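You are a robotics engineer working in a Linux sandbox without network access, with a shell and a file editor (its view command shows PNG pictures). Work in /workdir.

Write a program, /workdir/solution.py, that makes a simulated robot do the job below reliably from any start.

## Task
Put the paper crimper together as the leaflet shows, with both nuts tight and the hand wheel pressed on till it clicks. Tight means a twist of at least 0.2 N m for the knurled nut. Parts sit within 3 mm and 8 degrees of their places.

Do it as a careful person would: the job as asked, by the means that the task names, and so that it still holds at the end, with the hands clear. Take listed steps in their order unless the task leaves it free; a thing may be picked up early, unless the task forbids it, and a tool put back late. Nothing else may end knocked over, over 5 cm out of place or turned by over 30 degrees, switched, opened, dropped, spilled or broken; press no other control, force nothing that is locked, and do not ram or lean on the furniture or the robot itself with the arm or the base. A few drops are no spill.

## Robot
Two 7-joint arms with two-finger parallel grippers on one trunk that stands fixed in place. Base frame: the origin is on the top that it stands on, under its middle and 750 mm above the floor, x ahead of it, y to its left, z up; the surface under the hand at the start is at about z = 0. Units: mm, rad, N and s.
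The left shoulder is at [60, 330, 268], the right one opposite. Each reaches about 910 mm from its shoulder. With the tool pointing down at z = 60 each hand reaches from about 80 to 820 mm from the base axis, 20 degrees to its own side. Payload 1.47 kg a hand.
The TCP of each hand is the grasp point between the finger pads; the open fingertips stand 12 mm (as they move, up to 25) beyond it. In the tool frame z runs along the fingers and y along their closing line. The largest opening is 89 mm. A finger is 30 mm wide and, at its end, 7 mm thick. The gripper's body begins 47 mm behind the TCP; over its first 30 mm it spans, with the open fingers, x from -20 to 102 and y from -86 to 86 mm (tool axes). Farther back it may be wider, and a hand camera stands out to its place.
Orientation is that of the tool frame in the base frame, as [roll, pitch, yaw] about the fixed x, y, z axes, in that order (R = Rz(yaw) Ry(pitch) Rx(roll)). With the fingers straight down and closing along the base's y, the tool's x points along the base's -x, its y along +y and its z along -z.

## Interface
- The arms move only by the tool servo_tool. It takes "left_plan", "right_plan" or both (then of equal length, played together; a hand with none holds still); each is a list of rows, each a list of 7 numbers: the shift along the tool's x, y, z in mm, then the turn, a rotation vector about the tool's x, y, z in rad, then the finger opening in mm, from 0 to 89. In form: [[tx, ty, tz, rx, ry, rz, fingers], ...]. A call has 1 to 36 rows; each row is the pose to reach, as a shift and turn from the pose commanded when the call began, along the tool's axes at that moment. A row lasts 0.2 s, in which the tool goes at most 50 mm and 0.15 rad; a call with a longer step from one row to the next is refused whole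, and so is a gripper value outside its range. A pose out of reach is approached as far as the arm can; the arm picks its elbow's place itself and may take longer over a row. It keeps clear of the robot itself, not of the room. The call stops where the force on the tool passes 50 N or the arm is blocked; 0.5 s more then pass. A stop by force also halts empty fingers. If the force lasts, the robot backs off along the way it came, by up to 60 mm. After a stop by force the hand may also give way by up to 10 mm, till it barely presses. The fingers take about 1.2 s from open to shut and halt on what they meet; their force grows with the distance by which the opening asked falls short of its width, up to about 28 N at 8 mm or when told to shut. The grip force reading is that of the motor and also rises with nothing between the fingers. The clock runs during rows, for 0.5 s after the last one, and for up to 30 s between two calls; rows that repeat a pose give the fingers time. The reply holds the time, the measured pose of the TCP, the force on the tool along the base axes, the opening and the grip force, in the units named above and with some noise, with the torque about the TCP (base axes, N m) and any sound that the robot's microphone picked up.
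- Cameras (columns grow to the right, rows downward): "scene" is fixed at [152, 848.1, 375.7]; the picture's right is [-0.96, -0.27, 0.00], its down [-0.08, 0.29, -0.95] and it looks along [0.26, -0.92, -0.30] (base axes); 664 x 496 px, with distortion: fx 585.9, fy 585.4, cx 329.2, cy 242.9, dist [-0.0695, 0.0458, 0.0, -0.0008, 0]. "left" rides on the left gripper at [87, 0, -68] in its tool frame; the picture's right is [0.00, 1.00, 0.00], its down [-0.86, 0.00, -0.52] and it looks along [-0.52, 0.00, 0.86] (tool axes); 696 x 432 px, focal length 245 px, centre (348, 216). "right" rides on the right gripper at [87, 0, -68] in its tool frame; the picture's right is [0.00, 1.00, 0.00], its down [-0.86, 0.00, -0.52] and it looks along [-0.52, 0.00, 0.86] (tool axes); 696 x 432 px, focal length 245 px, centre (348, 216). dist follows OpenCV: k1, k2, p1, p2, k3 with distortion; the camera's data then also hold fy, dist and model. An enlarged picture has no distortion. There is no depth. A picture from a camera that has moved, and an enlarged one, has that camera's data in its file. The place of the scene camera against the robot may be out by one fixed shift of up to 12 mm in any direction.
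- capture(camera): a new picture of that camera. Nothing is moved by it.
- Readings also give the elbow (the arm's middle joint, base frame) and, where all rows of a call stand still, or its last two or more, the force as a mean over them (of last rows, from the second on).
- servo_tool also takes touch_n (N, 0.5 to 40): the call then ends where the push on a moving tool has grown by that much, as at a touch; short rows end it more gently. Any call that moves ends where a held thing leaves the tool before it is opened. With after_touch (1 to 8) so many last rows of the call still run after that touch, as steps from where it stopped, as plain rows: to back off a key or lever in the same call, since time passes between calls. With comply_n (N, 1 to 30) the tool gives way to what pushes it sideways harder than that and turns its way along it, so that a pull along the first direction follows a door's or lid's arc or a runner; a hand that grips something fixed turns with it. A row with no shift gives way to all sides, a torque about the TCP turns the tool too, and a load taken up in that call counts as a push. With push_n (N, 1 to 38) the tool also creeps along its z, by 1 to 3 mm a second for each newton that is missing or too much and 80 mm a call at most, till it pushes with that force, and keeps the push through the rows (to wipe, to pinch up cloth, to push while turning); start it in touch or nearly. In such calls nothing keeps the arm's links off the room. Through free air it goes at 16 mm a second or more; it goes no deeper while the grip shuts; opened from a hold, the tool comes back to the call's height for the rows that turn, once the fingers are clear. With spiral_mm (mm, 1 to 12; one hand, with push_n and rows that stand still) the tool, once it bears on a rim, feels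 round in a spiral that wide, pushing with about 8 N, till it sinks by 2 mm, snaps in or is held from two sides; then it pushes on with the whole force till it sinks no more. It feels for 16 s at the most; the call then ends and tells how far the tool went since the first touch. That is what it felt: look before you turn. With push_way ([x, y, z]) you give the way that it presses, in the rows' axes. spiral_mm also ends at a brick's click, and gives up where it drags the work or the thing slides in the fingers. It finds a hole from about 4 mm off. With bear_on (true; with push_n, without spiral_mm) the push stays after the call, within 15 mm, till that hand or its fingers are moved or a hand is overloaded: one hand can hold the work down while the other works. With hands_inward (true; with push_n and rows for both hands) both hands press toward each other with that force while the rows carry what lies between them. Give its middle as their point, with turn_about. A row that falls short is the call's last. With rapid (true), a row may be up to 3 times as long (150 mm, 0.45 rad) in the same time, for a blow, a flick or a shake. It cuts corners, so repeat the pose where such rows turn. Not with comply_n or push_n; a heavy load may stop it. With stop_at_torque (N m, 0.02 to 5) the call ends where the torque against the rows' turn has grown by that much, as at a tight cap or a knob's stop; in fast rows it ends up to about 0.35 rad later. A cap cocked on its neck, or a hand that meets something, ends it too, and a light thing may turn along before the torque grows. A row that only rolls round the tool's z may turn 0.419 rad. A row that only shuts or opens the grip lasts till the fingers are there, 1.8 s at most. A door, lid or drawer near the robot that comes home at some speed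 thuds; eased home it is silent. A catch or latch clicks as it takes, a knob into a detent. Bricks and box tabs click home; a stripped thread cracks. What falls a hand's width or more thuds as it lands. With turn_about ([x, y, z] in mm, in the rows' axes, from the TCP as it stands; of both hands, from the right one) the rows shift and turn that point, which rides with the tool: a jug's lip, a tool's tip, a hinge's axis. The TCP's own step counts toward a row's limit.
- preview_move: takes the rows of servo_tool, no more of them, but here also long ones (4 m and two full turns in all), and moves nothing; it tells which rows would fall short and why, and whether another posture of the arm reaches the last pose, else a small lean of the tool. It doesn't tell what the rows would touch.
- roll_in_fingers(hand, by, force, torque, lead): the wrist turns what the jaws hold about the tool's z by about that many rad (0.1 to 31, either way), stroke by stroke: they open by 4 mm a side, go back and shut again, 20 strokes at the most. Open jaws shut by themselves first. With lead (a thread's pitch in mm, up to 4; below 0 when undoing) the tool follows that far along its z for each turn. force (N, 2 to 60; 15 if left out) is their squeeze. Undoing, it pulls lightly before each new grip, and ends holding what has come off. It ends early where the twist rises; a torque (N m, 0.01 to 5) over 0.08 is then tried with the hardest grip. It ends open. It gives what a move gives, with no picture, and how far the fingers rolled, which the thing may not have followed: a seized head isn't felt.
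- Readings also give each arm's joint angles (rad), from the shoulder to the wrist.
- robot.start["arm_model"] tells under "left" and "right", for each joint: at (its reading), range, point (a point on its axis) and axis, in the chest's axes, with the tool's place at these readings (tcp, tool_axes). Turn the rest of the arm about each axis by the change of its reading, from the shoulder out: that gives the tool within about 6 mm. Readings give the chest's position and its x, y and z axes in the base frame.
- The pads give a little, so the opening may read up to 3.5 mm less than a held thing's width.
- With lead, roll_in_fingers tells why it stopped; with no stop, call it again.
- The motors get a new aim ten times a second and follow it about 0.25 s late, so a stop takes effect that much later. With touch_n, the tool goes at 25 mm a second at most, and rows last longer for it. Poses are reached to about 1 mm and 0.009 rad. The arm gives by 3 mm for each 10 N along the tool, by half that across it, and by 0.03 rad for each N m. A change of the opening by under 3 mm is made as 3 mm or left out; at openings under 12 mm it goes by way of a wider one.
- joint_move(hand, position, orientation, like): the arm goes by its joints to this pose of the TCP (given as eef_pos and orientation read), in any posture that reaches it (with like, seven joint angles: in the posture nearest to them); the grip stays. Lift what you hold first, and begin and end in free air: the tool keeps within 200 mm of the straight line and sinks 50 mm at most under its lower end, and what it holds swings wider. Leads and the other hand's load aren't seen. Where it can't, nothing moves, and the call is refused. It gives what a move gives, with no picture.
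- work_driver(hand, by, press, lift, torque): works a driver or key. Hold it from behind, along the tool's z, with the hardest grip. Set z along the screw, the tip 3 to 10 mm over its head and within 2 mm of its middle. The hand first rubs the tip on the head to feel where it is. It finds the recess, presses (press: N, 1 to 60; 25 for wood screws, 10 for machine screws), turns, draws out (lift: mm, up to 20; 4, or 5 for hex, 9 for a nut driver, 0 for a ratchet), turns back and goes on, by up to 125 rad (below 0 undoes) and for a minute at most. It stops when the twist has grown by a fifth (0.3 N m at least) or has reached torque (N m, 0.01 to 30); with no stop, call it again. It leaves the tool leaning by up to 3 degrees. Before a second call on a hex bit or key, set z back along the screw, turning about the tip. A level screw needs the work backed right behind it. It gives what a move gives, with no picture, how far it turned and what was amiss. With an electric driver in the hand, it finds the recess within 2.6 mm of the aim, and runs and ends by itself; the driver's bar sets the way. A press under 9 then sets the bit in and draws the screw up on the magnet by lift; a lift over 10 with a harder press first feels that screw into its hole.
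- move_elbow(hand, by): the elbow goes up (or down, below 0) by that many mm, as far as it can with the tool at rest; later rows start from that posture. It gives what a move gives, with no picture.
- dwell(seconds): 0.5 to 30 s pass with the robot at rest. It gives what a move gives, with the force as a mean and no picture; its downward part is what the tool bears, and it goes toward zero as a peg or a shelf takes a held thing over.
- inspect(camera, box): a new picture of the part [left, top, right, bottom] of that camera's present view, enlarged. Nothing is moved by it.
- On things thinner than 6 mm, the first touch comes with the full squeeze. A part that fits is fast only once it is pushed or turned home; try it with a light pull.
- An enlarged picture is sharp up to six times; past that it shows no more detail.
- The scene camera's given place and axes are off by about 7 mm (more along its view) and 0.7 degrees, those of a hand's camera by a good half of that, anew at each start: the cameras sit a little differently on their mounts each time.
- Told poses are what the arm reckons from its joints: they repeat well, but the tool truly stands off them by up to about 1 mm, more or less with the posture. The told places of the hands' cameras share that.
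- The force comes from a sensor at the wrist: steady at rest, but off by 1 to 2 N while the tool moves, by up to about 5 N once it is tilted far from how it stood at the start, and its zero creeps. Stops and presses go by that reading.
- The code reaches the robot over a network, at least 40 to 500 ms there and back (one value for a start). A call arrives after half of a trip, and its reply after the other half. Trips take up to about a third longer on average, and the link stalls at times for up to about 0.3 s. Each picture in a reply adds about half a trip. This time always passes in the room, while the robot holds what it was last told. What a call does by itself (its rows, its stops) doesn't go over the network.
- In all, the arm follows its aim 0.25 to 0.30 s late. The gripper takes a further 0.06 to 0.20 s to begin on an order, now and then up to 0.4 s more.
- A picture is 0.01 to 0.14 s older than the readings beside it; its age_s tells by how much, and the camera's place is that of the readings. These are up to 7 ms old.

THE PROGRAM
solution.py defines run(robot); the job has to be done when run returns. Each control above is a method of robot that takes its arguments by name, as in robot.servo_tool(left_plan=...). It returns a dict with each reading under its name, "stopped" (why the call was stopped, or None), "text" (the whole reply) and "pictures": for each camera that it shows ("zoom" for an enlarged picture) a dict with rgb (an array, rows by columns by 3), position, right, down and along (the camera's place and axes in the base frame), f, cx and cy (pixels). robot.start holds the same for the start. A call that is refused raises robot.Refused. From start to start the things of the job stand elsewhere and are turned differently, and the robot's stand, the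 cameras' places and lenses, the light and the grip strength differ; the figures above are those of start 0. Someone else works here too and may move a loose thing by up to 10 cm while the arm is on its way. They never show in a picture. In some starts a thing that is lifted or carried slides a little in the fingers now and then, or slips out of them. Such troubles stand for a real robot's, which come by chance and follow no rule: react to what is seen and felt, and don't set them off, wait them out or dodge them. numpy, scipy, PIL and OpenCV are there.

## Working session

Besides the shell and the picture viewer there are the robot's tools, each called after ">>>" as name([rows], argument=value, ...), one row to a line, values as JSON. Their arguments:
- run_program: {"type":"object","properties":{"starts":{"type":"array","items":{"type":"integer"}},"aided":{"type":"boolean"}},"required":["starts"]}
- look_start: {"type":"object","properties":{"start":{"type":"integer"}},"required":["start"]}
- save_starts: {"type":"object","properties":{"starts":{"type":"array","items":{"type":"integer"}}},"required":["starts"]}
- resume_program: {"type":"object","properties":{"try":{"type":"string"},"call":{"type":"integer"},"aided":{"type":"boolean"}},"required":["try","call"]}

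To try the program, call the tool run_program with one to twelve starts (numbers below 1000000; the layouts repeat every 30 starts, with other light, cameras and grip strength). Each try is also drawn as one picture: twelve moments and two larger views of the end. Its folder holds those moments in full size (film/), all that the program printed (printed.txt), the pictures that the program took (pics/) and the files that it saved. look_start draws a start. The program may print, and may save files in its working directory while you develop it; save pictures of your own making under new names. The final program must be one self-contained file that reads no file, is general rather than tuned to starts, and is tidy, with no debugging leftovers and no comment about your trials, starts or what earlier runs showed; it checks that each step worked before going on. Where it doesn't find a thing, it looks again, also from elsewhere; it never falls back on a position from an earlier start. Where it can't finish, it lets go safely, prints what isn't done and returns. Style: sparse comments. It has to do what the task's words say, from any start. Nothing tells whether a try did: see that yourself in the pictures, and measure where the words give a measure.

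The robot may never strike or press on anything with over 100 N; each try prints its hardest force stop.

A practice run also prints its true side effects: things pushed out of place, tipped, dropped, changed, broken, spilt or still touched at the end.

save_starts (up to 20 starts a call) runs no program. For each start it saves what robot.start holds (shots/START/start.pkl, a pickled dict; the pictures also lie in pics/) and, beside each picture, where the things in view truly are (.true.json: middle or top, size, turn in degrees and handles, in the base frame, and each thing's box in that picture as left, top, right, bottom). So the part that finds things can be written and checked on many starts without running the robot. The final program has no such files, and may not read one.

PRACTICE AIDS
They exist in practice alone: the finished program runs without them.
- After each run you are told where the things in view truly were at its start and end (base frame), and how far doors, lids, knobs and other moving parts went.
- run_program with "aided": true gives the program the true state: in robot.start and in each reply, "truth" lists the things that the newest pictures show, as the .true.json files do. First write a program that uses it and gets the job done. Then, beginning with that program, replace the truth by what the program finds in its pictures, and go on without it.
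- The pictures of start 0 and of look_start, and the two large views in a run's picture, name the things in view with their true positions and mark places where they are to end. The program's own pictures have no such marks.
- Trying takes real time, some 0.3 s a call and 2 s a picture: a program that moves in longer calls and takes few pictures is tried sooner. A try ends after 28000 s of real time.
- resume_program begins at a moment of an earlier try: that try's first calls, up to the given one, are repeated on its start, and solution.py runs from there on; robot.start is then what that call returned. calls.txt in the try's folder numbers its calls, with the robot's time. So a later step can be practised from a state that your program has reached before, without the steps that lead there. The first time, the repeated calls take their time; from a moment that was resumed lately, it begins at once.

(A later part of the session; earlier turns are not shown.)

```bash
cd /workdir && cat src/c_arm.py && cat dev/log.py
```

```text
# ---------------------------------------------------------------- the arms

CAMERA = pose([86.6, 0, -67.5], np.c_[Y, [-0.856, 0, -0.517], [-0.517, 0, 0.856]])
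UPPER_ARM, FOREARM = np.array([52.5, 0, 293]), np.array([-77.5, 0, 342.5])
HAND = skin([*finger_boxes(38), *BODY_BOXES], 18)
TRAVEL_HEIGHT = 250
MOST_STRAIN = 1.45

Posture = namedtuple("Posture", "strain joints elbow wrist")


def untwisted(q):
    """Like joint angles, with the upper arm's roll taken over by the shoulder."""
    return np.r_[q[0] + q[2] * np.cos(q[1]), q[1], 0, q[3:]]


class Arm:
    def __init__(self, robot, side):
        self.robot, self.side = robot, side
        model = robot.start["arm_model"][side]
        self.limits = np.array(model["range"])
        self.shoulder = np.array(robot.start["chest position"]) + model["point"][0]
        self.outward = np.array([1, np.sign(self.shoulder[1]), 1])
        self.mirror = np.where(np.arange(7) % 2, 1, np.sign(model["axis"][0][2]))
        self.mount, self.tint, self.heard = np.eye(4), None, ""
        self.read(robot.start)
        self.aim, self.asked = self.T, 89.0
        self.kind, self.width, self.held, self.taken, self.origin = None, 0.0, None, None, None
        self.parked, self.spurned, self.overhead = False, [], np.full(GRID, TRAVEL_HEIGHT)

    def call(self, control, **arguments):
        try:
            return self.read(getattr(self.robot, control)(**arguments))
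        except self.robot.Refused as why:
            raise Failed(f"{control} was refused: {why}") from None

    def read(self, reply):
        def get(name):
            return np.array(reply[f"{self.side}_{name}"], float)
        self.T = pose(get("eef_pos"), Rotation.from_euler("xyz", get("orientation")).as_matrix())
        self.joints, self.opening = get("joint angles"), float(get("opening"))
        self.force, self.torque, self.elbow = get("ft_force"), get("torque"), get("elbow")
        self.heard += reply.get("heard") or ""
        return reply

    def postures(self, T):
        """Joint angles, elbow and wrist for each of a range of angles of the last joint."""
        q7 = np.linspace(-2.9, 2.9, 59)
        R6 = T[:3, :3] @ rz(np.pi - q7)
        wrist = T[:3, 3] - 150 * T[:3, 2] + R6 @ [76, 0, -97]
        d = wrist - self.shoulder
        a, b = np.linalg.norm(UPPER_ARM), np.linalg.norm(FOREARM)
        with np.errstate(invalid="ignore"):
            q4 = (np.arccos(((d * d).sum(1) - a * a - b * b) / (2 * a * b))
                  + np.arctan2(UPPER_ARM[0], UPPER_ARM[2]) - np.arctan2(FOREARM[0], FOREARM[2]))
            v = ry(-q4) @ UPPER_ARM + FOREARM
            d6 = np.einsum("nij,ni->nj", R6, d)
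            q6 = np.arctan2(-d6[:, 0], d6[:, 2]) - np.arccos(v[:, 2] / np.hypot(d6[:, 0], d6[:, 2]))
        R5 = R6 @ ry(-q6)
        d5 = np.einsum("nij,ni->nj", R5, d) * np.sign(v[:, :1])
        q5 = -np.arctan2(d5[:, 1], d5[:, 0])
        R3 = R5 @ rz(-q5) @ ry(-q4)
        w = np.where(R3[:, 2, 0] < 0, 1, -1)
        q = np.c_[np.arctan2(w * R3[:, 1, 2], w * R3[:, 0, 2]), w * np.arccos(np.clip(R3[:, 2, 2], -1, 1)),
                  np.arctan2(w * R3[:, 2, 1], -w * R3[:, 2, 0]), q4, q5, q6, q7]
        return q * self.mirror, self.shoulder + R3 @ UPPER_ARM, wrist

    def crowding(self, R, origins):
        """For each place of the tool, what it costs to be that near to the arms' columns or the mast between them."""
        x, y, z = np.moveaxis(HAND @ R.T + np.reshape(origins, (-1, 1, 3)), 2, 0)
        column = np.hypot(x - self.shoulder[0], np.abs(y) - abs(self.shoulder[1])) - 85 - 6 * (z < 45)
        room = np.minimum(column, np.hypot(x, y) - 70).min(1)
        return np.where(room > 0, 0.1 * np.maximum(12 - room, 0), np.inf)

    def posture(self, T):
        """The easiest posture for a pose. Its strain is infinite where there is none."""
        q, elbow, wrist = self.postures(T)
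        room = np.minimum(q - self.limits[:, 0], self.limits[:, 1] - q).min(1)
        strain = (4 * np.maximum(0.3 - room, 0) + np.maximum(540 - elbow[:, 2], 0) / 150
                  + 0.3 * np.abs(q[:, 4]) + 2 * np.maximum(0.5 - q[:, 5], 0))
        strain[~((room > 0.03) & (q[:, 5] > 0.15) & (elbow[:, 2] > 300) & (wrist[:, 2] > 130))] = np.inf
        i = strain.argmin()
        return Posture(strain[i], q[i], elbow[i], wrist[i])

    def spurns(self, T):
        """How often the arm has failed at or above this pose."""
        return sum(alike(shifted(T, Z * (P[2, 3] - T[2, 3])), P, 30, 0.2) for P in self.spurned)

    def rows(self, targets, steps):
        rows, last, back = [], self.aim, inv(self.aim)
        for target, step in zip(targets, steps):
            d = between(last, target)
            n = max(1, int(np.ceil(max(np.linalg.norm(d[:3]) / step, np.linalg.norm(d[3:]) / 0.13))))
            for k in range(1, n + 1):
                T = back @ nudged(last, d * k / n)
                rows.append([*map(float, T[:3, 3]), *map(float, rotvec(T[:3, :3])), self.asked])
            last = target
        return rows

    def play(self, rows, **options):
        return self.call("servo_tool", **{self.side + "_plan": rows}, **options)

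    def note_aim(self, aim):
        """Rows count from the commanded pose, which the arm meets only to half a step."""
        give = 0.6 + 0.3 * np.linalg.norm(self.force), 0.005 + 0.03 * np.linalg.norm(self.torque)
        bound = np.repeat(give, 3)
        self.aim = nudged(self.T, np.clip(between(self.T, aim), -bound, bound))

    def check_load(self):
        if self.kind and self.opening < self.width - 5:
            self.call("dwell", seconds=0.7)
            self.width = self.opening
            if self.opening < 8:
                self.kind = None
                raise Lost("it slipped out of the fingers")

    def sight(self):
        """The camera's line of sight to the held part, in the tool's axes."""
        return unit(self.held[:3, 3] - CAMERA[:3, 3])

    def likeliest_hold(self, seen):
        """One picture tells little of distance. For that, lean on how the part was taken, and that it slides downward."""
        def unlikely(slide):
            error = moved - slide
            return (error @ error - (error @ ray) ** 2) / 0.7 ** 2 + (error @ ray / 1.5) ** 2 + 4 * slide.any()

        ray, moved = self.sight(), seen[:3, 3] - self.taken[:3, 3]
        downs = [-unit(T[2, :3] * [1, 0, 1]) for T in (self.T, self.origin @ inv(self.taken))]
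        slide = min([np.zeros(3)] + [down * d for down in downs for d in np.arange(3, 8.1, 0.5)], key=unlikely)
        return shifted(seen, -0.7 * ((moved - slide) @ ray) * ray)

    def move(self, *targets, step=30, **options):
        """Goes in straight lines through the poses, step mm a row. Tells whether nothing stopped it."""
        steps = np.broadcast_to(step, len(targets)).astype(float)
        while len(rows := self.rows(targets, steps)) > 35 and steps.min() < 45:
            steps = np.minimum(steps * 1.1, 45)
        start, stopped = self.aim, self.play(rows + rows[-1:], **options)["stopped"]
        if not stopped:
            self.note_aim(targets[-1])
        elif "row's line" in stopped:
            d = between(start, targets[-1])
            self.note_aim(nudged(start, d * (between(start, self.T)[:3] @ d[:3]) / max(d[:3] @ d[:3], 1e-6)))
        else:
            self.aim = self.T
        self.check_load()
        return not stopped

    def reach(self, T, step=30, **options):
        self.move(T, step=step, **options)
        if not alike(self.T, T, 3, 0.04):
            self.spurned.append(T)
            raise Lost(f"the {self.side} hand fell short")

    def grip(self, opening):
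        self.asked = float(np.clip(opening, 0, 89))
        self.kind = self.kind if opening == 0 else None
        self.play([[0.0] * 6 + [self.asked]] * 3)

    def spin(self, angle, lead=0.0, **options):
        """Rolls the tool about its own axis, advancing by lead in a turn."""
        n = int(abs(angle) / 0.41) + 1
        rows = [[0.0, 0.0, float(lead * a / FULL), 0.0, 0.0, float(a), self.asked] for a in np.linspace(0, angle, n + 1)[1:]]
        aim, stopped = self.aim, self.play(rows, **options)["stopped"]
        self.note_aim(self.T if stopped else aim @ pose(Z * lead * angle / FULL, rot(Z * angle)))
        return not stopped

    def lift_elbow(self):
        if self.elbow[2] < 420:
            with suppress(Failed):
                self.call("move_elbow", hand=self.side, by=float(540 - self.elbow[2]))
                self.note_aim(self.aim)

    def raised(self, T, toward=None):
        """The pose, lifted until the hand and its load pass over everything there, or on the way to another pose."""
        points = np.vstack([HAND, apply(self.held, self.kind.shape.corners)]) if self.kind else HAND
        way = T[:3, 3] if toward is None else np.linspace(T[:3, 3], toward[:3, 3], 12)
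        return shifted(T, Z * max(0, self.overhead[cells(way)].max() - apply(T, points)[:, 2].min()))

    def rise(self, toward=None):
        up = self.raised(self.aim, toward)
        if up[2, 3] > self.aim[2, 3] + 5:
            self.move(up, step=40)

    def swing(self, T, like):
        """Goes to a pose by the joints. Tells whether the robot found a way."""
        angles = Rotation.from_matrix(T[:3, :3]).as_euler("xyz")
        try:
            self.call("joint_move", hand=self.side, position=T[:3, 3].tolist(), orientation=angles.tolist(), like=like.tolist())
        except Failed:
            return False
        self.note_aim(T)
        self.check_load()
        if not alike(self.T, T, 5, 0.06):
            raise Failed(f"the {self.side} arm stopped on its way")
        return True

    def bearing(self, T):
        return np.arctan2(*(T[:2, 3] - self.shoulder[:2])[::-1])

    def easy(self, bearing, reach, roll):
        """A high, upright pose with its joint angles, that far from the column and with the last joint near roll."""
        place = np.r_[self.shoulder[:2], 380] + rot(Z * bearing) @ X * reach
        poses = [self.raised(pose(place, R @ DOWN)) for R in rz(np.arange(24) * FULL / 24)]
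        options = [(T, untwisted(posture.joints)) for T in poses if (posture := self.posture(T)).strain < 1]
        return min(options, key=lambda option: abs(option[1][6] - roll))

    def travel(self, T):
        """Goes up, and over to above the pose: at once where the robot finds a way, else by easy stopovers."""
        self.rise(T)
        self.parked, posture = False, self.posture(T)
        like = untwisted(posture.joints if posture.strain < np.inf else self.joints)
        ends = [self.bearing(T), 370, like[6]], [self.bearing(self.T), 370, self.joints[6]]
        over = self.raised(T, self.T)
        stops = [(over, like)] + [self.easy(*stop) for stop in np.linspace(*ends, 3)]
        while stops:
            reached = next((i for i, stop in enumerate(stops) if self.swing(*stop)), None)
            if reached is None:
                self.move(stops[-1][0])
            stops = stops[:-1 if reached is None else reached]
        if not alike(self.T, over, 5, 0.06):
            self.spurned.append(T)
            raise Failed(f"the {self.side} arm finds no way there")

    def face(self, eyes, target):
        """Brings the camera to one of the eyes, looking at the target. Tells whether it got there."""
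        options = []
        for eye, roll in itertools.product(eyes, np.arange(16) * FULL / 16):
            T = self.raised(pose(eye, align(Z, unit(target - eye)) @ rot(Z * roll)) @ inv(CAMERA))
            posture = self.posture(T)
            if T[2, 2] < -0.6 and posture.strain < 2 and self.crowding(T[:3, :3], T[:3, 3]) == 0:
                options.append((posture.strain + 2.5 * T[2, 2] + 0.05 * np.abs(posture.joints - self.joints).max(), T))
        for _, T in sorted(options, key=lambda option: option[0])[:12:3]:
            try:
                self.travel(T)
                return True
            except Failed:
                continue
        return False

    def park(self):
        """Stretches out to its own side, which keeps the elbow out of the other arm's way too."""
        if not self.parked:
            self.travel(self.easy(0.9 * self.outward[1], 450, self.joints[6])[0])
            self.parked = True

    def capture(self):
        return View(self.robot.capture(camera=self.side)["pictures"][self.side], self)

    def look(self, points, border=8.0):
        """An enlarged picture that holds the points."""
        q = apply(inv(self.T @ CAMERA @ self.mount), np.reshape(points, (-1, 3)))
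        depth = np.maximum(q[:, 2:], 30)
        uv, size = 245 * q[:, :2] / depth + [348, 216], np.array([696, 432])
        scale = np.clip(((np.ptp(uv, axis=0) + 490 * border / depth.mean()) / size).max(), 1 / 6, 1)
        half = size * scale / 2
        mid = np.clip((uv.min(0) + uv.max(0)) / 2, half, size - half)
        box = np.r_[mid - half, mid + half].round().astype(int).tolist()
        return View(self.robot.inspect(camera=self.side, box=box)["pictures"]["zoom"], self)


# ======== dev logging
import pickle, time, os
np.set_printoptions(precision=1, suppress=True, linewidth=200)
_S = dict(n=0, t=0, k=0, d=0, truth=[], fits=[])
def fmt(T): return f"{T[:3,3].round(1)}{np.degrees(rotvec(T[:3,:3])).round(0)}"
def say(*a): print(f"#{_S['n']} {_S['t']:.0f}s" + '  ' * _S['d'], *a, file=_LOG, flush=True)
_LOG = open('log.txt', 'w'); _print = print
def print(*a, **k):
    _print(*a, **k)
    if 'file' not in k: _print('>>>', *a, file=_LOG, flush=True)
class Spy:
    def __init__(s, r): s.r = r; s.start = r.start; s.Refused = r.Refused
    def __getattr__(s, name):
        f = getattr(s.r, name)
        def g(**k):
            _S['n'] += 1
            try: r = f(**k)
            except s.Refused as e: say('  REFUSED', name, str(e)[:20], np.array(k.get('position'))); raise
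            _S['t'] = r.get('time_s', _S['t'])
            if r.get('truth'): _S['truth'] = r['truth']
            h = k.get('hand') or ('left' if 'left_plan' in k else 'right')
            ex = {a: (v[:90] if isinstance(v, str) else v) for a, v in r.items() if not a.startswith(('left', 'right', 'chest')) and a not in ('text', 'time_s', 'pictures', 'truth', 'stops so far', 'head pan, tilt') and v}
            ex = {a: (v[8:20] + v[-22:] if a == 'stopped' and 'row' in v else v) for a, v in ex.items() if not a.startswith('stopped in')}
            if h + '_elbow' in r and r[h + '_elbow'][2] < _S.get('low', 400) - 15: _S['low'] = r[h + '_elbow'][2]; say('LOW ELBOW', name, h, np.array(r[h + '_elbow']))
            if name == 'move_elbow': say('elbow', np.array(r[h + '_elbow']), np.array(r[h + '_eef_pos']))
            if h + '_grip_force' in r: _S['grip'] = max(_S.get('grip', 0), r[h + '_grip_force'])
            if _S.get('press') and name == 'servo_tool': say('   press', np.array(r[h + '_eef_pos']), 'F', np.array(r[h + '_ft_force']), f"{np.linalg.norm(r[h + '_ft_force'][:2]):.1f}", 'M', np.array(r[h + '_torque']) * 100)
            if ex: say('  !', name, ex, np.array(r.get(h + '_eef_pos')), 'F', np.array(r.get(h + '_ft_force')), 'op', r.get(h + '_opening'))
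            return r
        return g
def _draw(name, shape, T, views, others=()):
    ims = []
    for v in views:
        im = v.rgb[:, :, ::-1].copy(); M = v.match(shape, T, 1, others)
        if M is not None:
            for p, w in zip(v.project(M[0])[0], M[4]): cv2.circle(im, tuple(int(round(x)) for x in p), 1, (255, 0, 255) if w < 1 else (0, 0, 255), -1)
        ims.append(cv2.resize(im, (696, 432)))
    cv2.imwrite(f"v{_S['n']:04d}_{name}.jpg", np.hstack(ims), [cv2.IMWRITE_JPEG_QUALITY, 80])
_fit = fit
def fit(shape, T, views, reaches=NEAR, others=(), prior=None, slack=0.35):
    r = _fit(shape, T, views, reaches, others, prior, slack); _S['fits'].append((shape, r[0], views, others, r[1], T)); return r
def _best(name):
    if not _S['fits']: return ''
    f = max(_S['fits'], key=lambda f: f[4]); _draw(name, *f[:4]); return f'{f[4]:.2f}'
def _wrap(cls, name, before=None, after=None):
    f = getattr(cls, name)
    def g(self, *a, **k):
        x = before(self, *a, **k) if before else None
        _S['d'] += 1; _S['fits'] = []
        try: r = f(self, *a, **k)
        except Failed as e: _S['d'] -= 1; say(name, 'FAILED', e, _best(name + '_fail')); _S['fits'] = []; raise
        _S['d'] -= 1
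        if after: after(self, r, x, *a, **k)
        return r
    setattr(cls, name, g)
def _lean(P): return round(np.degrees(np.arccos(np.clip(-P[2, 2], -1, 1))))
def _heat(job, name):
    cv2.imwrite(f"v{_S['n']:04d}_{name}.png", cv2.applyColorMap((np.sqrt(np.clip(job.room().heights / 180, 0, 1)) * 255).astype(np.uint8), cv2.COLORMAP_TURBO)[::-1, ::-1])
_loc = locate
def locate(kind, views, place, yaw, ground, others=()):
    T, s = _loc(kind, views, place, yaw, ground, others); _draw('locate', kind.shape, T, views, others)
    say('locate', kind.name, place, '->', fmt(T), 'up', T[2, :3].round(2), f'{s:.2f}', len(views)); return T, s
def _survey(s, r, x):
    say('survey', fmt(s.frame), [between(np.eye(4), a.mount)[:3] for a in s.arms], {k.name[:3]: [p.astype(int).tolist() for p, _ in v[:4]] for k, v in s.loose.items()}); _heat(s, 'survey')
_wrap(Job, 'survey', None, _survey)
def _plan(s, p, x, kind, T, *a):
    if p is None: say('plan NONE'); _heat(s, 'none'); pickle.dump((s.table.bare, s.table.ground, s.frame, T, kind.name, [(k.name, q.T) for k, q in s.built]), open(f"none{_S['n']}.pk", 'wb')); return
    say(f"plan {'ROUGH ' * p.rough}{p.arm.side} c{p.cost:.1f} w{p.width:.0f} g{p.gap:.0f} {_lean(T @ p.tool)}>{_lean(p.goal.T @ p.tool)}", 'seat' if p.goal.seat else p.goal.T[:3, 3])
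_wrap(Job, 'plan', None, _plan)
_wrap(Job, 'pick', None, lambda s, r, x, k, T, p, *a: say('picked', 'ov', _S['ov'], _best('pick'), 'op', p.arm.opening, 'held', between(inv(p.tool), p.arm.held)[:3], 'F', p.arm.force))
def _dm(A, B): d = between(A, B); return f"{d[:3]}{np.degrees(d[3:])}"
_wrap(Job, 'see_load', lambda s, a: a.held, lambda s, r, x, a: say('load', _best('load'), _dm(x, a.held), 'raw', _S['raw'], 'net', _S['net']))
_wrap(Job, 'see_frame', lambda s, a: s.frame, lambda s, r, x, a: say('frame', _best('frame'), _dm(x, s.frame), 'n', len((_S['view'].match(FRAME, s.frame, 1, s.parts(s.frame)) or [[]])[0])))
_wrap(Job, 'see_stub', None, lambda s, r, x, a, seat: say('stub', _best('stub'), seat.T[:3, 3]))
_fs = Job.fit_seated
def _fit_seated(s, k, seat, views):
    _S['fits'] = []; T = _fs(s, k, seat, views); fs = [f for f in _S['fits'] if f[0] is k.shape]
    f = max(fs, key=lambda f: f[4]) if T is None else next(f for f in fs if f[1] is T)
    _draw('seated', *f[:4]); M = inv(s.frame) @ f[1]
    say('NOT SEEN' if T is None else 'ASKEW' if s.askew(k, seat, T) else 'SEATED', k.name, 'ov', _S['ov'], f'{f[4]:.2f}', M[:3, 3] - seat.T[:3, 3], f'tilt {np.linalg.norm(M[:3, 2] - seat.T[:3, 2]):.3f}', [round(f[4], 2) for f in fs[:4]])
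    return T
Job.fit_seated = _fit_seated
_wrap(Job, 'release', lambda s, a: say('release', a.kind and fmt(inv(s.frame) @ a.T @ a.held), 'F', a.force, 'lean', _lean(a.T)))
for _n in ('drag', 'insert', 'set_down', 'tighten', 'press', 'reseat'): _wrap(Job, _n, lambda s, *a, _n=_n, **k: say(_n))
_wrap(Job, 'stub_end', None, lambda s, r, x: say('end', r))
_run = run
def run(robot):
    t0 = time.time(); _run(Spy(robot)); say('real', round(time.time() - t0), 'cpu', round(time.process_time()), 'grip', _S['grip'])
_ov = overlap
def overlap(kind, T, views, others):
    r = _ov(kind, T, views, others); _S['ov'] = round(r, 2); return r

_look = Arm.look
def _lk(self, *a):
    _S['view'] = v = _look(self, *a); return v
Arm.look = _lk
def _pack(v): return dict(rgb=cv2.imencode('.jpg', v.rgb, [cv2.IMWRITE_JPEG_QUALITY, 95])[1], told=v.told, f=v.f, centre=v.centre, mount=v.arm.mount, tint=v.arm.tint, opening=v.arm.opening, side=v.arm.side)
_sl = Job.see_load
def _see_load(s, arm):
    before, kind = arm.held, arm.kind
    try: _sl(s, arm)
    finally:
        with open('loads.pk', 'ab') as f: pickle.dump((_S['n'], kind.name, _pack(_S['view']), before, arm.held, s.frame, [(k.name, q.T) for k, q in s.built], arm.origin), f)
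        _draw('load', kind.shape, _S['view'].tool @ arm.held, [_S['view']])
Job.see_load = _see_load
_pr = Job.press
def _press(s, arm, *a):
    _S['press'] = 1
    try:
        _pr(s, arm, *a)
    finally: _S['press'] = 0
Job.press = _press
_lh = Arm.likeliest_hold
def _likely(s, seen):
    r = _lh(s, seen); _S['raw'] = seen[:3, 3] - s.taken[:3, 3]; _S['net'] = r[:3, 3] - s.taken[:3, 3]; return r
Arm.likeliest_hold = _likely
_tr = Arm.travel
def _travel(s, T):
    _tr(s, T)
    if abs(s.joints[2]) > 1.6 or abs(s.joints[4]) > 1.8: say('ODD', s.side, s.joints)
Arm.travel = _travel
_sp = Arm.spin
def _spin(s, a, *k, **o):
    r = _sp(s, a, *k, **o)
    if a == 0.06: _S.setdefault('tw', []).append(s.torque[2])
    elif _S.get('tw'): say('twist', _S.pop('tw'))
    return r
Arm.spin = _spin
_rel = Job.release
def _release(s, a):
    if _S.get('tw'): say('twist', np.array(_S.pop('tw')) * 100)
    _rel(s, a)
Job.release = _release
```

```bash
cd /workdir && sed -n 112,149p runs/036_start87/log.txt | cut -c1-260; echo; sed -n 160,202p runs/036_start89/log.txt | cut -c1-200
```

```text
#459 814s   twist [15.  8.  2. 12. 23. 32.]
#459 814s   release None F [ 2.4 -2.8  0.3] lean 0
#464 822s frame 0.57 [1.2 1.  0.9][ 0.1 -0.2  0. ] n 317
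#467 824s frame 0.69 [0.4 0.5 0.2][ 0.2 -0.   0.1] n 277
#468 824s SEATED nut ov 0.71 0.68 [ 0.2 -0.1 -0.1] tilt 0.002 [0.68, 0.26]
#477 835s locate nut [ 190. -364.] -> [ 192.1 -359.5   18.5][ -0.  -0. 147.] up [-0. -0.  1.] 0.66 3
#477 835s plan right c2.1 w26 g13 45>45 seat
#485 859s picked ov 0.8 0.69 op 26.5 held [-0.3  0.   0.3] F [ 1.9 -0.3 -2.4]
#485 859s insert
#486 859s     REFUSED joint_move it found no way ther [164.2 -46.1 282.2]
#487 863s     ! joint_move {'stopped': 'stopped (right hand): the held thing left the tool; the commanded pose is now the measured', 'heard': 'thud', 'stopped (right hand)': 'the held thing left the tool; the commanded pose is now the measured one'} [ 272.  -1
#488 864s insert FAILED it slipped out of the fingers 
>>> nut: it slipped out of the fingers
#533 934s survey [208.7 -33.8   0.6][-0.  0. -1.] [array([ 1.3,  1.3, -1.5]), array([ 0.1,  2.5, -6.1])] {'bea': [], 'pre': [[220, -450], [220, -448], [220, -446], [40, -58]], 'dri': [[276, -478], [214, -478], [574, 324], [480, -594]], 'top': [], 'bri': [[206,
#533 934s tighten
#537 942s   frame 0.81 [ 0.4 -0.1  0.3][ 0.1 -0.1 -0.1] n 180
#542 951s tighten FAILED it is not on its stud 0.81
>>> nut: it is not on its stud
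#588 1026s survey [208.7 -33.7   0.8][-0.  0. -1.] [array([ 1.3,  1.3, -1.5]), array([ 0.1,  2.5, -6.1])] {'bea': [], 'pre': [[218, -446], [578, -550], [40, -58]], 'dri': [[212, -478], [276, -478], [574, 324], [480, -594]], 'top': [], 'bri': [[206, -118], [208
#597 1037s locate nut [ 476. -358.] -> [ 467.1 -358.8    3.4][-42.  21. 120.] up [-0.6  0.   0.8] 0.00 3
#607 1052s locate nut [ 464. -362.] -> [ 470.9 -360.7    2.9][105.  69. -71.] up [-0.9  0.  -0.4] 0.00 3
#616 1066s locate nut [ 218. -476.] -> [ 220.8 -468.9   22.5][-70.  69.  70.] up [-1.  0.  0.] 0.11 3
#625 1082s locate nut [ 168. -478.] -> [ 168.9 -481.5   14.9][-112.   50.   88.] up [-1.   0.  -0.2] 0.12 3
#670 1153s survey [208.6 -33.8   0.7][-0.  0. -1.] [array([ 1.3,  1.3, -1.5]), array([ 0.1,  2.5, -6.1])] {'bea': [], 'pre': [[40, -58], [578, -550]], 'dri': [[214, -478], [276, -478], [574, 324], [480, -594]], 'top': [], 'bri': [[206, -118], [208, 48], [102, 
#679 1165s locate nut [ 490. -346.] -> [ 473.4 -336.6   19.9][-101.   41.  101.] up [-1.  0.  0.] 0.00 3
#688 1177s locate nut [ 342. -340.] -> [ 343.3 -340.8   17.4][ 126.    3. -126.] up [-1.  0.  0.] 0.00 3
#697 1189s locate nut [ 270. -474.] -> [ 272.8 -471.1    9.2][-80.  82.  60.] up [-1.   0.  -0.3] 0.11 3
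#706 1202s locate nut [ 260. -472.] -> [ 262.5 -467.7   20.6][-68.  70.  68.] up [-1.  0. -0.] 0.11 3
#715 1216s locate nut [ 230. -476.] -> [ 223.2 -471.3    5.5][-82.  81.  61.] up [-1.   0.  -0.3] 0.12 3
#724 1232s locate nut [ 26. -72.] -> [ 21.9 -71.4   9.5][ 17. 179.   0.] up [-0.  0. -1.] 0.59 3
#724 1232s     plan NONE
#724 1232s   plan NONE
#724 1232s plan NONE
#735 1275s locate nut [576. 372.] -> [582.2 374.6  14.4][-93.   9. 143.] up [-0.9  0.   0.4] 0.21 3
#745 1289s locate nut [  62. -580.] -> [  55.8 -586.7   10.7][-1. 69.  1.] up [-0.9  0.   0.4] 0.19 3
#756 1311s locate nut [574. 272.] -> [580.8 271.7  13.1][-118.   18.  118.] up [-1.  0. -0.] 0.22 3
#766 1326s locate nut [  36. -584.] -> [  24.2 -581.8    2.1][-62.  62.  74.] up [-1.   0.   0.2] 0.19 3
>>> Stopped: no nut lies where it can be taken. Not fitted: nut, hand wheel

#745 1225s frame 0.50 [ 0.1  0.6 -0.3][ 0.2  0.3 -0.2] n 396
#748 1230s frame 0.55 [-0.8 -0.1  0.3][-0.1  0.2  0.1] n 396
#749 1230s SEATED bridge plate ov 0.99 0.76 [-1.1  0.7 -0.2] tilt 0.002 [0.76, 0.76, 0.76, 0.76]
#758 1238s locate nut [ 370. -158.] -> [ 369.1 -159.6   10.2][-1.  4. 22.] up [-0.1  0.   1. ] 0.67 3
#758 1238s plan right c1.9 w26 g13 4>0 seat
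#766 1260s     ! servo_tool {'stopped': 'in row 8 (rimanded pose is now the'} [ 371.  -158.9  191.4] F [-1.  -0.2 -0.5] op 0.0
#767 1261s     ! dwell {'heard': 'thud'} [ 371.2 -158.7  191.3] F [-1.1 -0.2 -0.1] op 0.0
#767 1261s pick FAILED it slipped out of the fingers 0.66
>>> nut: it slipped out of the fingers
#813 1328s survey [298.7   2.8   0.3][ 0.  0. 69.] [array([6.6, 3.2, 5.8]), array([-1.4,  3.6, -1.6])] {'bea': [], 'pre': [[208, -450], [208, -448], [208, -446], [578, -546]], 'dri': [[498, -380], [28
#822 1339s locate nut [ 262. -394.] -> [ 262.8 -389.2   18.5][ -0.   0. 118.] up [-0.  0.  1.] 0.69 3
#822 1339s plan right c1.6 w26 g13 23>22 seat
#830 1362s picked ov 0.8 0.69 op 26.9 held [-0.2  0.   0.1] F [-1.6 -0.7 -1.1]
#830 1362s insert
#832 1369s   load 0.78 [-0.3 -0.2 -0.5][0.1 0.4 0. ] raw [ 0.  -0.2 -0.8] net [-0.3 -0.2 -0.5]
#833 1369s   frame 0.84 [-0.1 -0.1  0.1][ 0.1  0.1 -0. ] n 150
#836 1376s   load 0.67 [ 0. -0.  0.][0.1 0.4 0. ] raw [ 0.1 -0.3 -0.8] net [-0.2 -0.3 -0.5]
#837 1376s   frame 0.71 [ 0.6 -0.2  0.1][ 0.  -0.1 -0. ] n 149
#839 1381s   release [-49.6 -17.1 139.4][-0.  0. 45.] F [-1.7 -0.5 -0.9] lean 22
#842 1386s tighten
#846 1394s   frame 0.59 [-0.6  0.3 -0. ][ 0.  -0.1  0.1] n 201
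#880 1474s     ! servo_tool {'stopped': 'in row 7 (rithe commanded pose is '} [297.4 -50.5 153.9] F [-1.  -0.3  0.1] op 26.3
#888 1483s   twist [10. 12. 20. 29. 34.]
#888 1483s   release None F [-0.7  0.3  0.3] lean 0
#893 1495s frame 0.66 [ 0.3  0.4 -0.5][ 0.  -0.1 -0.1] n 301
#896 1502s frame 0.68 [ 0.2 -0.5 -0.4][-0.1  0.1  0. ] n 339
#897 1502s SEATED nut ov 0.71 0.69 [-0.1 -0.1 -0.2] tilt 0.009 [0.69, 0.25]
#907 1517s locate nut [ 474. -354.] -> [ 458.5 -349.8   20.1][ 22.  75. -27.] up [-1.  -0.   0.2] 0.00 3
#916 1529s locate nut [ 420. -268.] -> [ 423.1 -268.2    8.2][  27.    6. -153.] up [-0.3  0.   0.9] 0.00 3
#926 1544s locate nut [ 480. -456.] -> [ 482.  -453.4   12.3][ 32.  46. -64.] up [-0.8 -0.   0.6] 0.00 3
#935 1556s locate nut [ 442. -328.] -> [ 460.  -339.5   10.5][ 23.  74. -29.] up [-1.  -0.   0.2] 0.00 3
#980 1626s survey [298.8   2.7   0.3][-0.  0. 69.] [array([6.6, 3.2, 5.8]), array([-1.4,  3.6, -1.6])] {'bea': [], 'pre': [], 'dri': [[498, -378], [282, -478], [214, -474], [574, 324]], 'top': [], 'br
#989 1640s locate nut [ 474. -354.] -> [ 463.2 -351.1   21.1][-112.   21.  118.] up [-1.   0.   0.1] 0.00 3
#999 1655s locate nut [ 468. -360.] -> [ 474.9 -357.8    2.3][ 71. 115. -32.] up [-0.8 -0.  -0.7] 0.00 3
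#1008 1669s locate nut [ 288. -474.] -> [ 287.1 -467.8   18.8][-68.  70.  68.] up [-1.  0. -0.] 0.10 3
#1017 1685s locate nut [ 180. -474.] -> [ 172.8 -475.7   21.1][-2. 53.  3.] up [-0.8  0.   0.6] 0.10 3
#1027 1700s locate nut [ 480. -454.] -> [ 481.  -455.1   17.6][  93.    7. -145.] up [-0.9  0.   0.4] 0.00 3
#1036 1712s locate nut [ 256. -474.] -> [ 255.2 -467.3   19.2][-69.  70.  69.] up [-1.  0. -0.] 0.11 3
#1047 1730s locate nut [574. 356.] -> [579.9 355.2  14.3][-120.    8.  126.] up [-1.   0.   0.1] 0.28 3
#1057 1744s locate nut [  66. -584.] -> [  55.1 -581.     2.4][-63.  63.  73.] up [-1.   0.   0.1] 0.20 3
#1066 1756s locate nut [  66. -498.] -> [  55.7 -496.2    9.9][ 0. 65. -0.] up [-0.9 -0.   0.4] 0.18 3
#1076 1769s locate nut [ 472. -406.] -> [ 468.4 -387.9    8. ][ 34.  85. -34.] up [-1. -0. -0.] 0.00 3
>>> Stopped: no nut lies where it can be taken. Not fitted: nut, hand wheel
```

```bash
cd /workdir && cat src/a_geom.py src/d_parts.py
```

```text
"""Assembles the paper crimper: blocks, rollers, bridge plate, nuts and hand wheel."""
import itertools
from collections import namedtuple
from contextlib import suppress
from functools import cache, cached_property, partial

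import cv2
import numpy as np
from scipy import ndimage
from scipy.spatial.transform import Rotation

X, Y, Z = np.eye(3)
FULL = 2 * np.pi
DOWN = np.diag([-1.0, 1.0, -1.0])


class Failed(Exception):
    """A step did not work this time."""


class Lost(Failed):
    """Things may no longer be where they were seen."""


class Hopeless(Exception):
    """The job can't be finished."""


# ---------------------------------------------------------------- poses

def rot(v):
    return cv2.Rodrigues(np.asarray(v, float))[0]


def rotvec(R):
    return Rotation.from_matrix(R).as_rotvec()


def unit(v):
    return v / np.maximum(np.linalg.norm(v, axis=-1, keepdims=True), 1e-9)


def pose(p=(0, 0, 0), R=np.eye(3)):
    T = np.eye(4)
    T[:3, :3], T[:3, 3] = R, p
    return T


def turn(v):
    return pose(R=rot(v))


def inv(T):
    return pose(-T[:3, :3].T @ T[:3, 3], T[:3, :3].T)


def apply(T, points):
    return np.asarray(points, float) @ T[:3, :3].T + T[:3, 3]


def shifted(T, d):
    return pose(T[:3, 3] + d, T[:3, :3])


def nudged(T, d):
    return pose(T[:3, 3] + d[:3], rot(d[3:6]) @ T[:3, :3])


def between(A, B):
    return np.r_[B[:3, 3] - A[:3, 3], rotvec(B[:3, :3] @ A[:3, :3].T)]


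def apart(A, B):
    d = between(A, B)
    return np.linalg.norm(d[:3]), np.linalg.norm(d[3:])


def alike(A, B, shift, angle):
    d, a = apart(A, B)
    return d < shift and a < angle


def align(a, b):
    """The least rotation that takes direction a to direction b."""
    axis = np.cross(a, b)
    if np.linalg.norm(axis) < 1e-9:
        axis = np.cross(a, [0.6, 0.8, 0.01])
    return rot(unit(axis) * np.arccos(np.clip(np.dot(a, b), -1, 1)))


def level(T):
    """The pose set upright on the table."""
    return pose(T[:3, 3] * [1, 1, 0], align(T[:3, 2], Z) @ T[:3, :3])


def ring(n):
    a = np.arange(n) * 2 * np.pi / n
    return np.c_[np.cos(a), np.sin(a), np.zeros(n)]


def ry(a):
    c, s, o = np.cos(a), np.sin(a), np.zeros_like(a)
    return np.stack([c, o, s, o, o + 1, o, -s, o, c], -1).reshape(-1, 3, 3)


def rz(a):
    c, s, o = np.cos(a), np.sin(a), np.zeros_like(a)
    return np.stack([c, -s, o, s, c, o, o, o, o + 1], -1).reshape(-1, 3, 3)


# ---------------------------------------------------------------- shapes

class Shape:
    """Boxes (middle, size, rounding), cylinders along z (x, y, z0, z1, radius, rounding, height of 12 lobes,
    half the depth of fine flutes) and hole rims (x, y, z, radius; below 0 on an underside)."""

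    def __init__(self, boxes=(), cylinders=(), holes=(), step=2.5):
        self.boxes = np.array(boxes, float).reshape(-1, 7)
        self.cylinders = np.array([[*c, 0, 0][:8] for c in cylinders], float).reshape(-1, 8)
        rows = []

        def add(p, tangent, face_a, face_b, radius):
            rows.append(np.c_[np.hstack(np.broadcast_arrays(p, tangent, face_a, face_b)), np.full(len(p), radius)])

        def along(length):
            n = max(2, int(length / step))
            return ((np.arange(n)[:, None] + 0.5) / n * 2 - 1) * (1 - min(0.3, 2 / length))

        for box in self.boxes:
            half = np.diag(box[3:6] / 2 - box[6])
            for i, u, v in itertools.product(range(3), (-1, 1), (-1, 1)):
                t, a, b = half[i], u * half[i - 1], v * half[i - 2]
                add(box[:3] + a + b + along(box[3 + i]) * t, unit(t), unit(a), unit(b), box[6])
        for x, y, z0, z1, radius, r, lobe, flute in self.cylinders:
            n = ring(max(16, int(7 * radius / step)))
            rim = n * (radius - r - flute + lobe * np.cos(12 * np.arctan2(n[:, 1:2], n[:, :1])))
            for z, u in ((z0 + r, -1), (z1 - r, 1)):
                add([x, y, z] + rim, unit(np.roll(rim, -1, 0) - np.roll(rim, 1, 0)), n, u * Z, r)
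                if not lobe:
                    add([x, y, (z0 + z1) / 2] + along(z1 - z0) * Z * ((z1 - z0) / 2 - r), u * Z, 0 * Z, 0 * Z, radius)
        for x, y, z, radius in holes:
            n = ring(max(24, int(10 * abs(radius) / step)))
            add([x, y, z] + n * abs(radius), np.cross(Z, n), np.sign(radius) * Z, np.sign(radius) * Z, 0)
        self.p, self.t, self.a, self.b, self.r = np.split(np.vstack(rows), [3, 6, 9, 12], axis=1)
        self.solids = [b[:3] + b[3:6] / 2 * list(itertools.product((-1, 1), repeat=3)) for b in self.boxes]
        self.solids += [np.vstack([[x, y, z] + ring(16) * radius for z in (z0, z1)])
                        for x, y, z0, z1, radius, *_ in self.cylinders]
        self.corners = np.vstack(self.solids)
        self.middle = np.average([s.mean(0) for s in self.solids], 0, [np.ptp(s, axis=0).prod() for s in self.solids])
        self.radius = np.linalg.norm(self.corners - self.middle, axis=1).max()

    def edges(self, eye):
        """Edge points as seen from eye: their places, which face it, which are mere creases."""
        view = unit(eye - self.p)
        a, b = (self.a * view).sum(1), (self.b * view).sum(1)
        out, mid = unit(np.cross(self.t, view)), self.a + self.b
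        out *= np.where((out * mid).sum(1) < 0, -1, 1)[:, None]
        crease = np.minimum(a, b) > 0.08
        out[crease] = unit(mid[crease])
        return self.p + self.r * out, (np.maximum(a, b) > 0.08) | ~mid.any(1), crease & (self.r[:, 0] > 0)

    def cover(self, points, eye, grow=0.0):
        """How far along the way from each point to the eye the shape last stands in it: 0 where it doesn't."""
        d = eye - points
        d[np.abs(d) < 1e-6] = 1e-6
        mid = (self.boxes[:, :3] - points[:, None]) / d[:, None]
        half = (self.boxes[:, 3:6] / 2 + grow - 0.3 * self.boxes[:, 6:]) / np.abs(d[:, None])
        c, g = self.cylinders, grow - 0.3 * self.cylinders[:, 5]
        e = points[:, None, :2] - c[:, :2]
        a, b = (d[:, :2] ** 2).sum(1)[:, None], (e * d[:, None, :2]).sum(2)
        root = np.sqrt(np.maximum(b * b - a * ((e * e).sum(2) - (c[:, 4] - c[:, 6] - c[:, 7] + g) ** 2), 0))
        z0, z1 = (c[:, 2] - g - points[:, 2:]) / d[:, 2:], (c[:, 3] + g - points[:, 2:]) / d[:, 2:]
        near = np.c_[(mid - half).max(2), np.maximum((-b - root) / a, np.minimum(z0, z1))]
        far = np.c_[(mid + half).min(2), np.minimum((root - b) / a, np.maximum(z0, z1))]
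        return (far * ((near < far) & (near < 1))).max(1, initial=0)


def cover(things, points, eye, grow=0.0):
    covers = [shape.cover(apply(inv(T), points), apply(inv(T), eye), grow) for shape, T in things]
    return np.max([np.zeros(len(points)), *covers], 0)


SLOT_X, POST_Y = 50.0, 17.2
BASE_TOP, POST_TOP, STUD_TOP = 12.5, 111.3, 139.0
ENDS = (-1, 1)

FRAME = Shape([[0, 0, BASE_TOP / 2, 150, 110, BASE_TOP, 1.5]]
              + [[u * SLOT_X, v * POST_Y, POST_TOP / 2 + 1, 11.8, 17.7, POST_TOP - 2, 1] for u in ENDS for v in ENDS],
              [[u * SLOT_X, u * POST_Y, POST_TOP - 2, STUD_TOP, 4, 1.5] for u in ENDS], step=4)
BLOCK = Shape([[u * 8.2, 0, 0, 3.25, 26, 26, 0.8] for u in ENDS] + [[0, 0, 0, 13.2, 15.6, 26, 0.8]], step=1.5)
NUT = Shape(cylinders=[[0, 0, -3, 9.5, 13.1, 1], [0, 0, -9.5, -2.5, 8, 0.5]],
            holes=[[0, 0, 9.5, 4.35], [0, 0, -9.5, -4.35]], step=1.5)
BRIDGE = Shape([[0, 0, 4.5, 128, 52, 9, 0.01], [0, 0, 15, 32, 14.2, 26, 2]],
               holes=[[u * SLOT_X, u * POST_Y, 9, 4.75] for u in ENDS], step=3)
ROLLER = [[0, 0, -39.2, 39.2, 15.25, 1, 0, 0.8], [0, 0, -60.1, -37, 7.85, 0.9]]
TOP_ROLLER = Shape(cylinders=[*ROLLER, [0, 0, 37, 60.1, 7.85, 0.9]], step=2)
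DRIVE_ROLLER = Shape(cylinders=[*ROLLER, [0, 0, 37, 66, 7.85, 0.9], [0, 0, 63, 82.2, 5, 1.9]], step=2)
WHEEL = Shape(cylinders=[[0, 0, -7.6, 6.4, 23, 0, 0.65], [0, 0, 5, 9.5, 20, 0, 0.55], [0, 0, -15.5, -5, 12, 0]],
              holes=[[0, 0, -15.5, -5.1]], step=1.2)


def fingertip(opening):
    return np.sqrt(55 ** 2 - (opening / 2 - 9) ** 2) - 29.9


def finger_boxes(opening):
    """The fingers and their links in the tool frame, the two pads first."""
    w, tip, knuckle = opening / 2, fingertip(opening), 56 - 0.14 * opening
    pieces = [(31, 0, 6.6, 0, 41), (16, 6.5, 12.5, 9, 41), (28, 2, 21, 39, 75),
              (12, 20, 33, 45, 93), (12, 32, 42, 54, 93), (12, 41, knuckle, 63, 93)]
    return np.array([[0, u * (w + (y0 + y1) / 2), tip - (z0 + z1) / 2, width, y1 - y0, z1 - z0, 0]
                     for width, y0, y1, z0, z1 in pieces for u in ENDS])


BODY_BOXES = np.array([[6, 0, -75, 54, 104, 54, 0], [0, 0, -132, 76, 96, 62, 0], [0, 0, -215, 86, 90, 104, 0],
                       [-43, 0, -102, 26, 32, 44, 0], [91, 0, -84, 38, 30, 37, 0], [55, 0, -109, 40, 12, 40, 0]], float)


def skin(boxes, step):
    """Points on the faces of boxes."""
    points = [np.zeros((0, 3))]
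    for box in boxes:
        grid = np.array(list(itertools.product(*(np.linspace(-1, 1, int(size / step + 1.9)) for size in box[3:6]))))
        points.append(box[:3] + grid[np.abs(grid).max(1) == 1] * box[3:6] / 2)
    return np.vstack(points)


# ---------------------------------------------------------------- the parts

class Kind:
    """A kind of part.
    footprint: its length and width from above.
    rests: the ways it can lie, handiest first, each as its upward direction and the turn after which it looks the same.
    pinches: the closing direction, the width and the points that the pads can bear on.
    spins: the turns that leave it the same.
    drop: how far it may slide down to its seat once let go."""

    def __init__(self, name, shape, colour, footprint, rests, pinches, spins, drop=1.0):
        self.name, self.shape, self.colour, self.footprint = name, shape, colour, footprint
        self.rests, self.pinches, self.drop = rests, pinches, drop
        self.spins, self.smooth = [turn(v) for v in spins], len(spins) > 12

    def ups(self, rests):
        return [spin[:3, :3] @ up for up, _ in rests for spin in self.spins]

    def standing(self, R, ground):
        middle = R @ self.shape.middle
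        return pose(ground - [middle[0], middle[1], (self.shape.corners @ R[2]).min()], R)

    def tidied(self, T):
        """A smooth round part's turn about its axis is free: choose the one with its y axis level."""
        across = np.cross(Z, T[:3, 2])
        if not self.smooth or np.linalg.norm(across) < 1e-3:
            return T
        return pose(T[:3, 3], np.c_[np.cross(unit(across), T[:3, 2]), unit(across), T[:3, 2]])


def tipped(degrees):
    return rot(Y * np.radians(degrees)) @ Z


def around(n):
    return [Z * FULL * k / n for k in range(n)]


def patch(middle, a, b):
    u, v = np.meshgrid(np.linspace(-1, 1, 9), np.linspace(-1, 1, 9))
    return middle + np.outer(u, a) + np.outer(v, b)


def diameters(n, width, points, first=0.0):
    return [(R @ Y, width, points @ R.T) for R in rz(first + np.arange(n) * np.pi / n)]


def block(name, colour, drop):
    def flanges(way):
        return np.vstack([patch(u * 8.2 * X, 0.8 * X, 12 * way) for u in ENDS])
    pinches = [(X, 19.6, patch(0, 12 * Y, 12 * Z)), (Y, 26, flanges(Z)), (Z, 26, flanges(Y))]
    return Kind(name, BLOCK, colour, (22, 22), [(Z, np.pi), (Y, np.pi), (X, np.pi)], pinches,
                [0 * X, np.pi * X, np.pi * Y, np.pi * Z], drop)


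ROLLER_PINCHES = diameters(36, 29, patch(0, 4 * X, 14 * Z))
BASE = Kind("frame", FRAME, TEAL, (150, 110), [(Z, np.pi)], [], around(2))
BEARING_BLOCK = block("bearing block", BRASS, 50)
PRESSURE_BLOCK = block("pressure block", BLACK, 5)
DRIVE = Kind("drive roller", DRIVE_ROLLER, STEEL, (120, 24), [(X, FULL)], ROLLER_PINCHES, around(36))
IDLER = Kind("top roller", TOP_ROLLER, PINK, (78, 28), [(X, np.pi)], ROLLER_PINCHES, around(36))
PLATE = Kind("bridge plate", BRIDGE, TEAL, (128, 52), [(Z, np.pi), (Y, FULL), (-Z, np.pi)],
             [(Y, 14.2, patch(19 * Z, 14 * X, 7 * Z)), (X, 32, patch(19 * Z, 5 * Y, 7 * Z))], around(2))
KNURLED_NUT = Kind("nut", NUT, STEEL, (22, 22), [(Z, 0.1), (X, FULL), (-Z, 0.1), (tipped(53), FULL)],
                   diameters(12, 26.4, patch(3.25 * Z, 2 * X, 5.25 * Z)), around(24))
HAND_WHEEL = Kind("hand wheel", WHEEL, MAGENTA, (40, 40), [(Z, FULL / 12), (X, FULL), (-Z, FULL / 12), (tipped(36), FULL)],
                  diameters(6, 45, patch(-0.6 * Z, 7 * X, 6.5 * Z), FULL / 24), around(12))
KINDS = [BEARING_BLOCK, PRESSURE_BLOCK, DRIVE, IDLER, PLATE, KNURLED_NUT, HAND_WHEEL]
```

```bash
cd /workdir && grep -H 'Stopped' runs/0[23]*/printed.txt | cut -c6-150; echo; grep -h 'slipped' runs/0[23]*/printed.txt | sort | uniq -c; ls -d runs/0[23]* | wc -l; grep -l slipped runs/0[23]*/printed.txt | wc -l
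```

```text
026_start33/printed.txt:Stopped: no bearing block lies where it can be taken. Not fitted: bearing block, bearing block, drive roller, top roller,
027_start60/printed.txt:Stopped: the nut could not be fitted. Not fitted: nut, hand wheel
027_start63/printed.txt:Stopped: the hand wheel could not be fitted. Not fitted: hand wheel
027_start64/printed.txt:Stopped: the bearing block could not be fitted. Not fitted: bearing block, bearing block, drive roller, top roller, press
027_start70/printed.txt:Stopped: the bridge plate could not be fitted. Not fitted: bridge plate, nut, nut, hand wheel
030_start60/printed.txt:Stopped: the hand wheel could not be fitted. Not fitted: hand wheel
030_start63/printed.txt:Stopped: no hand wheel lies where it can be taken. Not fitted: hand wheel
030_start65/printed.txt:Stopped: the bridge plate could not be fitted. Not fitted: bridge plate, nut, nut, hand wheel
030_start66/printed.txt:Stopped: the bridge plate could not be fitted. Not fitted: bridge plate, nut, nut, hand wheel
030_start71/printed.txt:Stopped: the hand wheel could not be fitted. Not fitted: hand wheel
030_start73/printed.txt:Stopped: no hand wheel lies where it can be taken. Not fitted: hand wheel
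030_start78/printed.txt:Stopped: no nut lies where it can be taken. Not fitted: nut, hand wheel
030_start80/printed.txt:Stopped: the top roller could not be fitted. Not fitted: top roller, pressure block, pressure block, bridge plate, nut, n
033_start78/printed.txt:Stopped: the bearing block could not be fitted. Not fitted: bearing block, bearing block, drive roller, top roller, press
035_start78/printed.txt:Stopped: no nut lies where it can be taken. Not fitted: nut, hand wheel
035_start83/printed.txt:Stopped: the hand wheel could not be fitted. Not fitted: hand wheel
035_start86/printed.txt:Stopped: the drive roller could not be fitted. Not fitted: drive roller, top roller, pressure block, pressure block, brid
035_start87/printed.txt:Stopped: no bearing block lies where it can be taken. Not fitted: bearing block, drive roller, top roller, pressure block
036_start87/printed.txt:Stopped: no nut lies where it can be taken. Not fitted: nut, hand wheel
036_start89/printed.txt:Stopped: no nut lies where it can be taken. Not fitted: nut, hand wheel

     14 bearing block: it slipped out of the fingers
      4 bridge plate: it slipped out of the fingers
      7 hand wheel: it slipped out of the fingers
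     32 nut: it slipped out of the fingers
      1 pressure block: it slipped out of the fingers
83
22
```

View /workdir/runs/036_start87/v0724_locate.jpg

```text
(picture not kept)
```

```bash
cd /workdir && for f in runs/03[0-6]*/log.txt; do grep -B4 '>>> .*slipped' $f | grep -E "left the|row [0-9]+ \((ri|le)|>>>" | sed -E "s/.*(servo_tool|joint_move).*\} (\[[^]]*\]).*/\1 \2/" | tr '\n' ' ' | sed "s/: it slipped out of the fingers/;/g; s/>>>//g; s/^/$(echo $f | cut -c6-16) /; s/$/\n/"; done | tr -s ' ' | cut -c1-420
```

```text
030_start60 servo_tool [ 328.3 -226. 121.8] nut; servo_tool [326.2 166. 134.7] hand wheel; servo_tool [316.2 161.2 181.9] hand wheel; servo_tool [309.3 99.8 105.5] hand wheel; 
030_start73 joint_move [ 331.5 -216.6 296.1] bearing block; joint_move [295.1 71.6 259.7] hand wheel; 
030_start78 servo_tool [ 192.1 -345.9 230.2] bridge plate; 
033_start60 joint_move [ 317.7 -229.3 280. ] nut; nut; servo_tool [ 320.4 -227.4 159.7] nut; servo_tool [ 320. -174.9 166.7] nut; servo_tool [ 320.9 -171.1 173.8] nut; servo_tool [ 321.2 -174.6 104.9] nut; joint_move [ 320.3 -178.2 277.3] nut; servo_tool [ 318.8 -176.6 125. ] nut; servo_tool [ 319. -175.1 126. ] nut; joint_move [ 319.2 -178.2 283.3] nut; joint_move [ 339.5 -176.4 279. ] nut; 
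033_start63 servo_tool [351.4 232.1 184.3] hand wheel; 
033_start66 servo_tool [ 324.7 -420.6 183.4] nut; servo_tool [ 312.6 -290.1 170.6] nut; 
033_start69 servo_tool [ 375.1 -225.4 204.4] nut; joint_move [ 321.7 -157.2 278.3] nut; servo_tool [ 320.2 -156.3 215.3] nut; servo_tool [ 319.8 -156.5 81.7] nut; servo_tool [ 318.7 -156.1 132. ] nut; nut; servo_tool [ 318.8 -157.1 208.4] nut; hand wheel; 
033_start73 bearing block; joint_move [ 330.9 -249.3 286.2] bearing block; 
033_start78 bearing block; 
035_start60 servo_tool [ 418.4 -285.3 213. ] nut; 
035_start69 servo_tool [ 376.5 -225.1 121.3] nut; 
035_start78 servo_tool [ 192.9 -345. 145.6] bridge plate; 
035_start82 servo_tool [ 361.6 -194.1 213.1] bearing block; nut; joint_move [ 329.8 -317.6 278.5] nut; joint_move [ 295.8 -231.3 315.4] nut; 
035_start87 servo_tool [ 326.6 -407.8 228. ] bearing block; 
035_start88 servo_tool [ 263.6 -230.5 173.5] bearing block; joint_move [242.4 -16.1 368.6] bearing block; 
036_start78 servo_tool [ 341.8 -242.2 205.3] bearing block; bearing block; servo_tool [ 322. -218. 142.6] bridge plate; servo_tool [ 285.6 -327. 156.8] nut; joint_move [281.9 97.7 338.8] hand wheel; 
036_start87 servo_tool [ 324.8 -408.2 145.9] bearing block; joint_move [ 272. -176. 321.6] nut; 
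036_start89 servo_tool [ 357.3 -368.9 207.1] bearing block; bearing block; joint_move [323.3 17.5 287. ] bearing block; joint_move [ 333.3 -313.9 291.3] pressure block; servo_tool [ 371. -158.9 191.4] nut; 
036_start91 servo_tool [ 202.7 -225. 166.6] bridge plate; 
```

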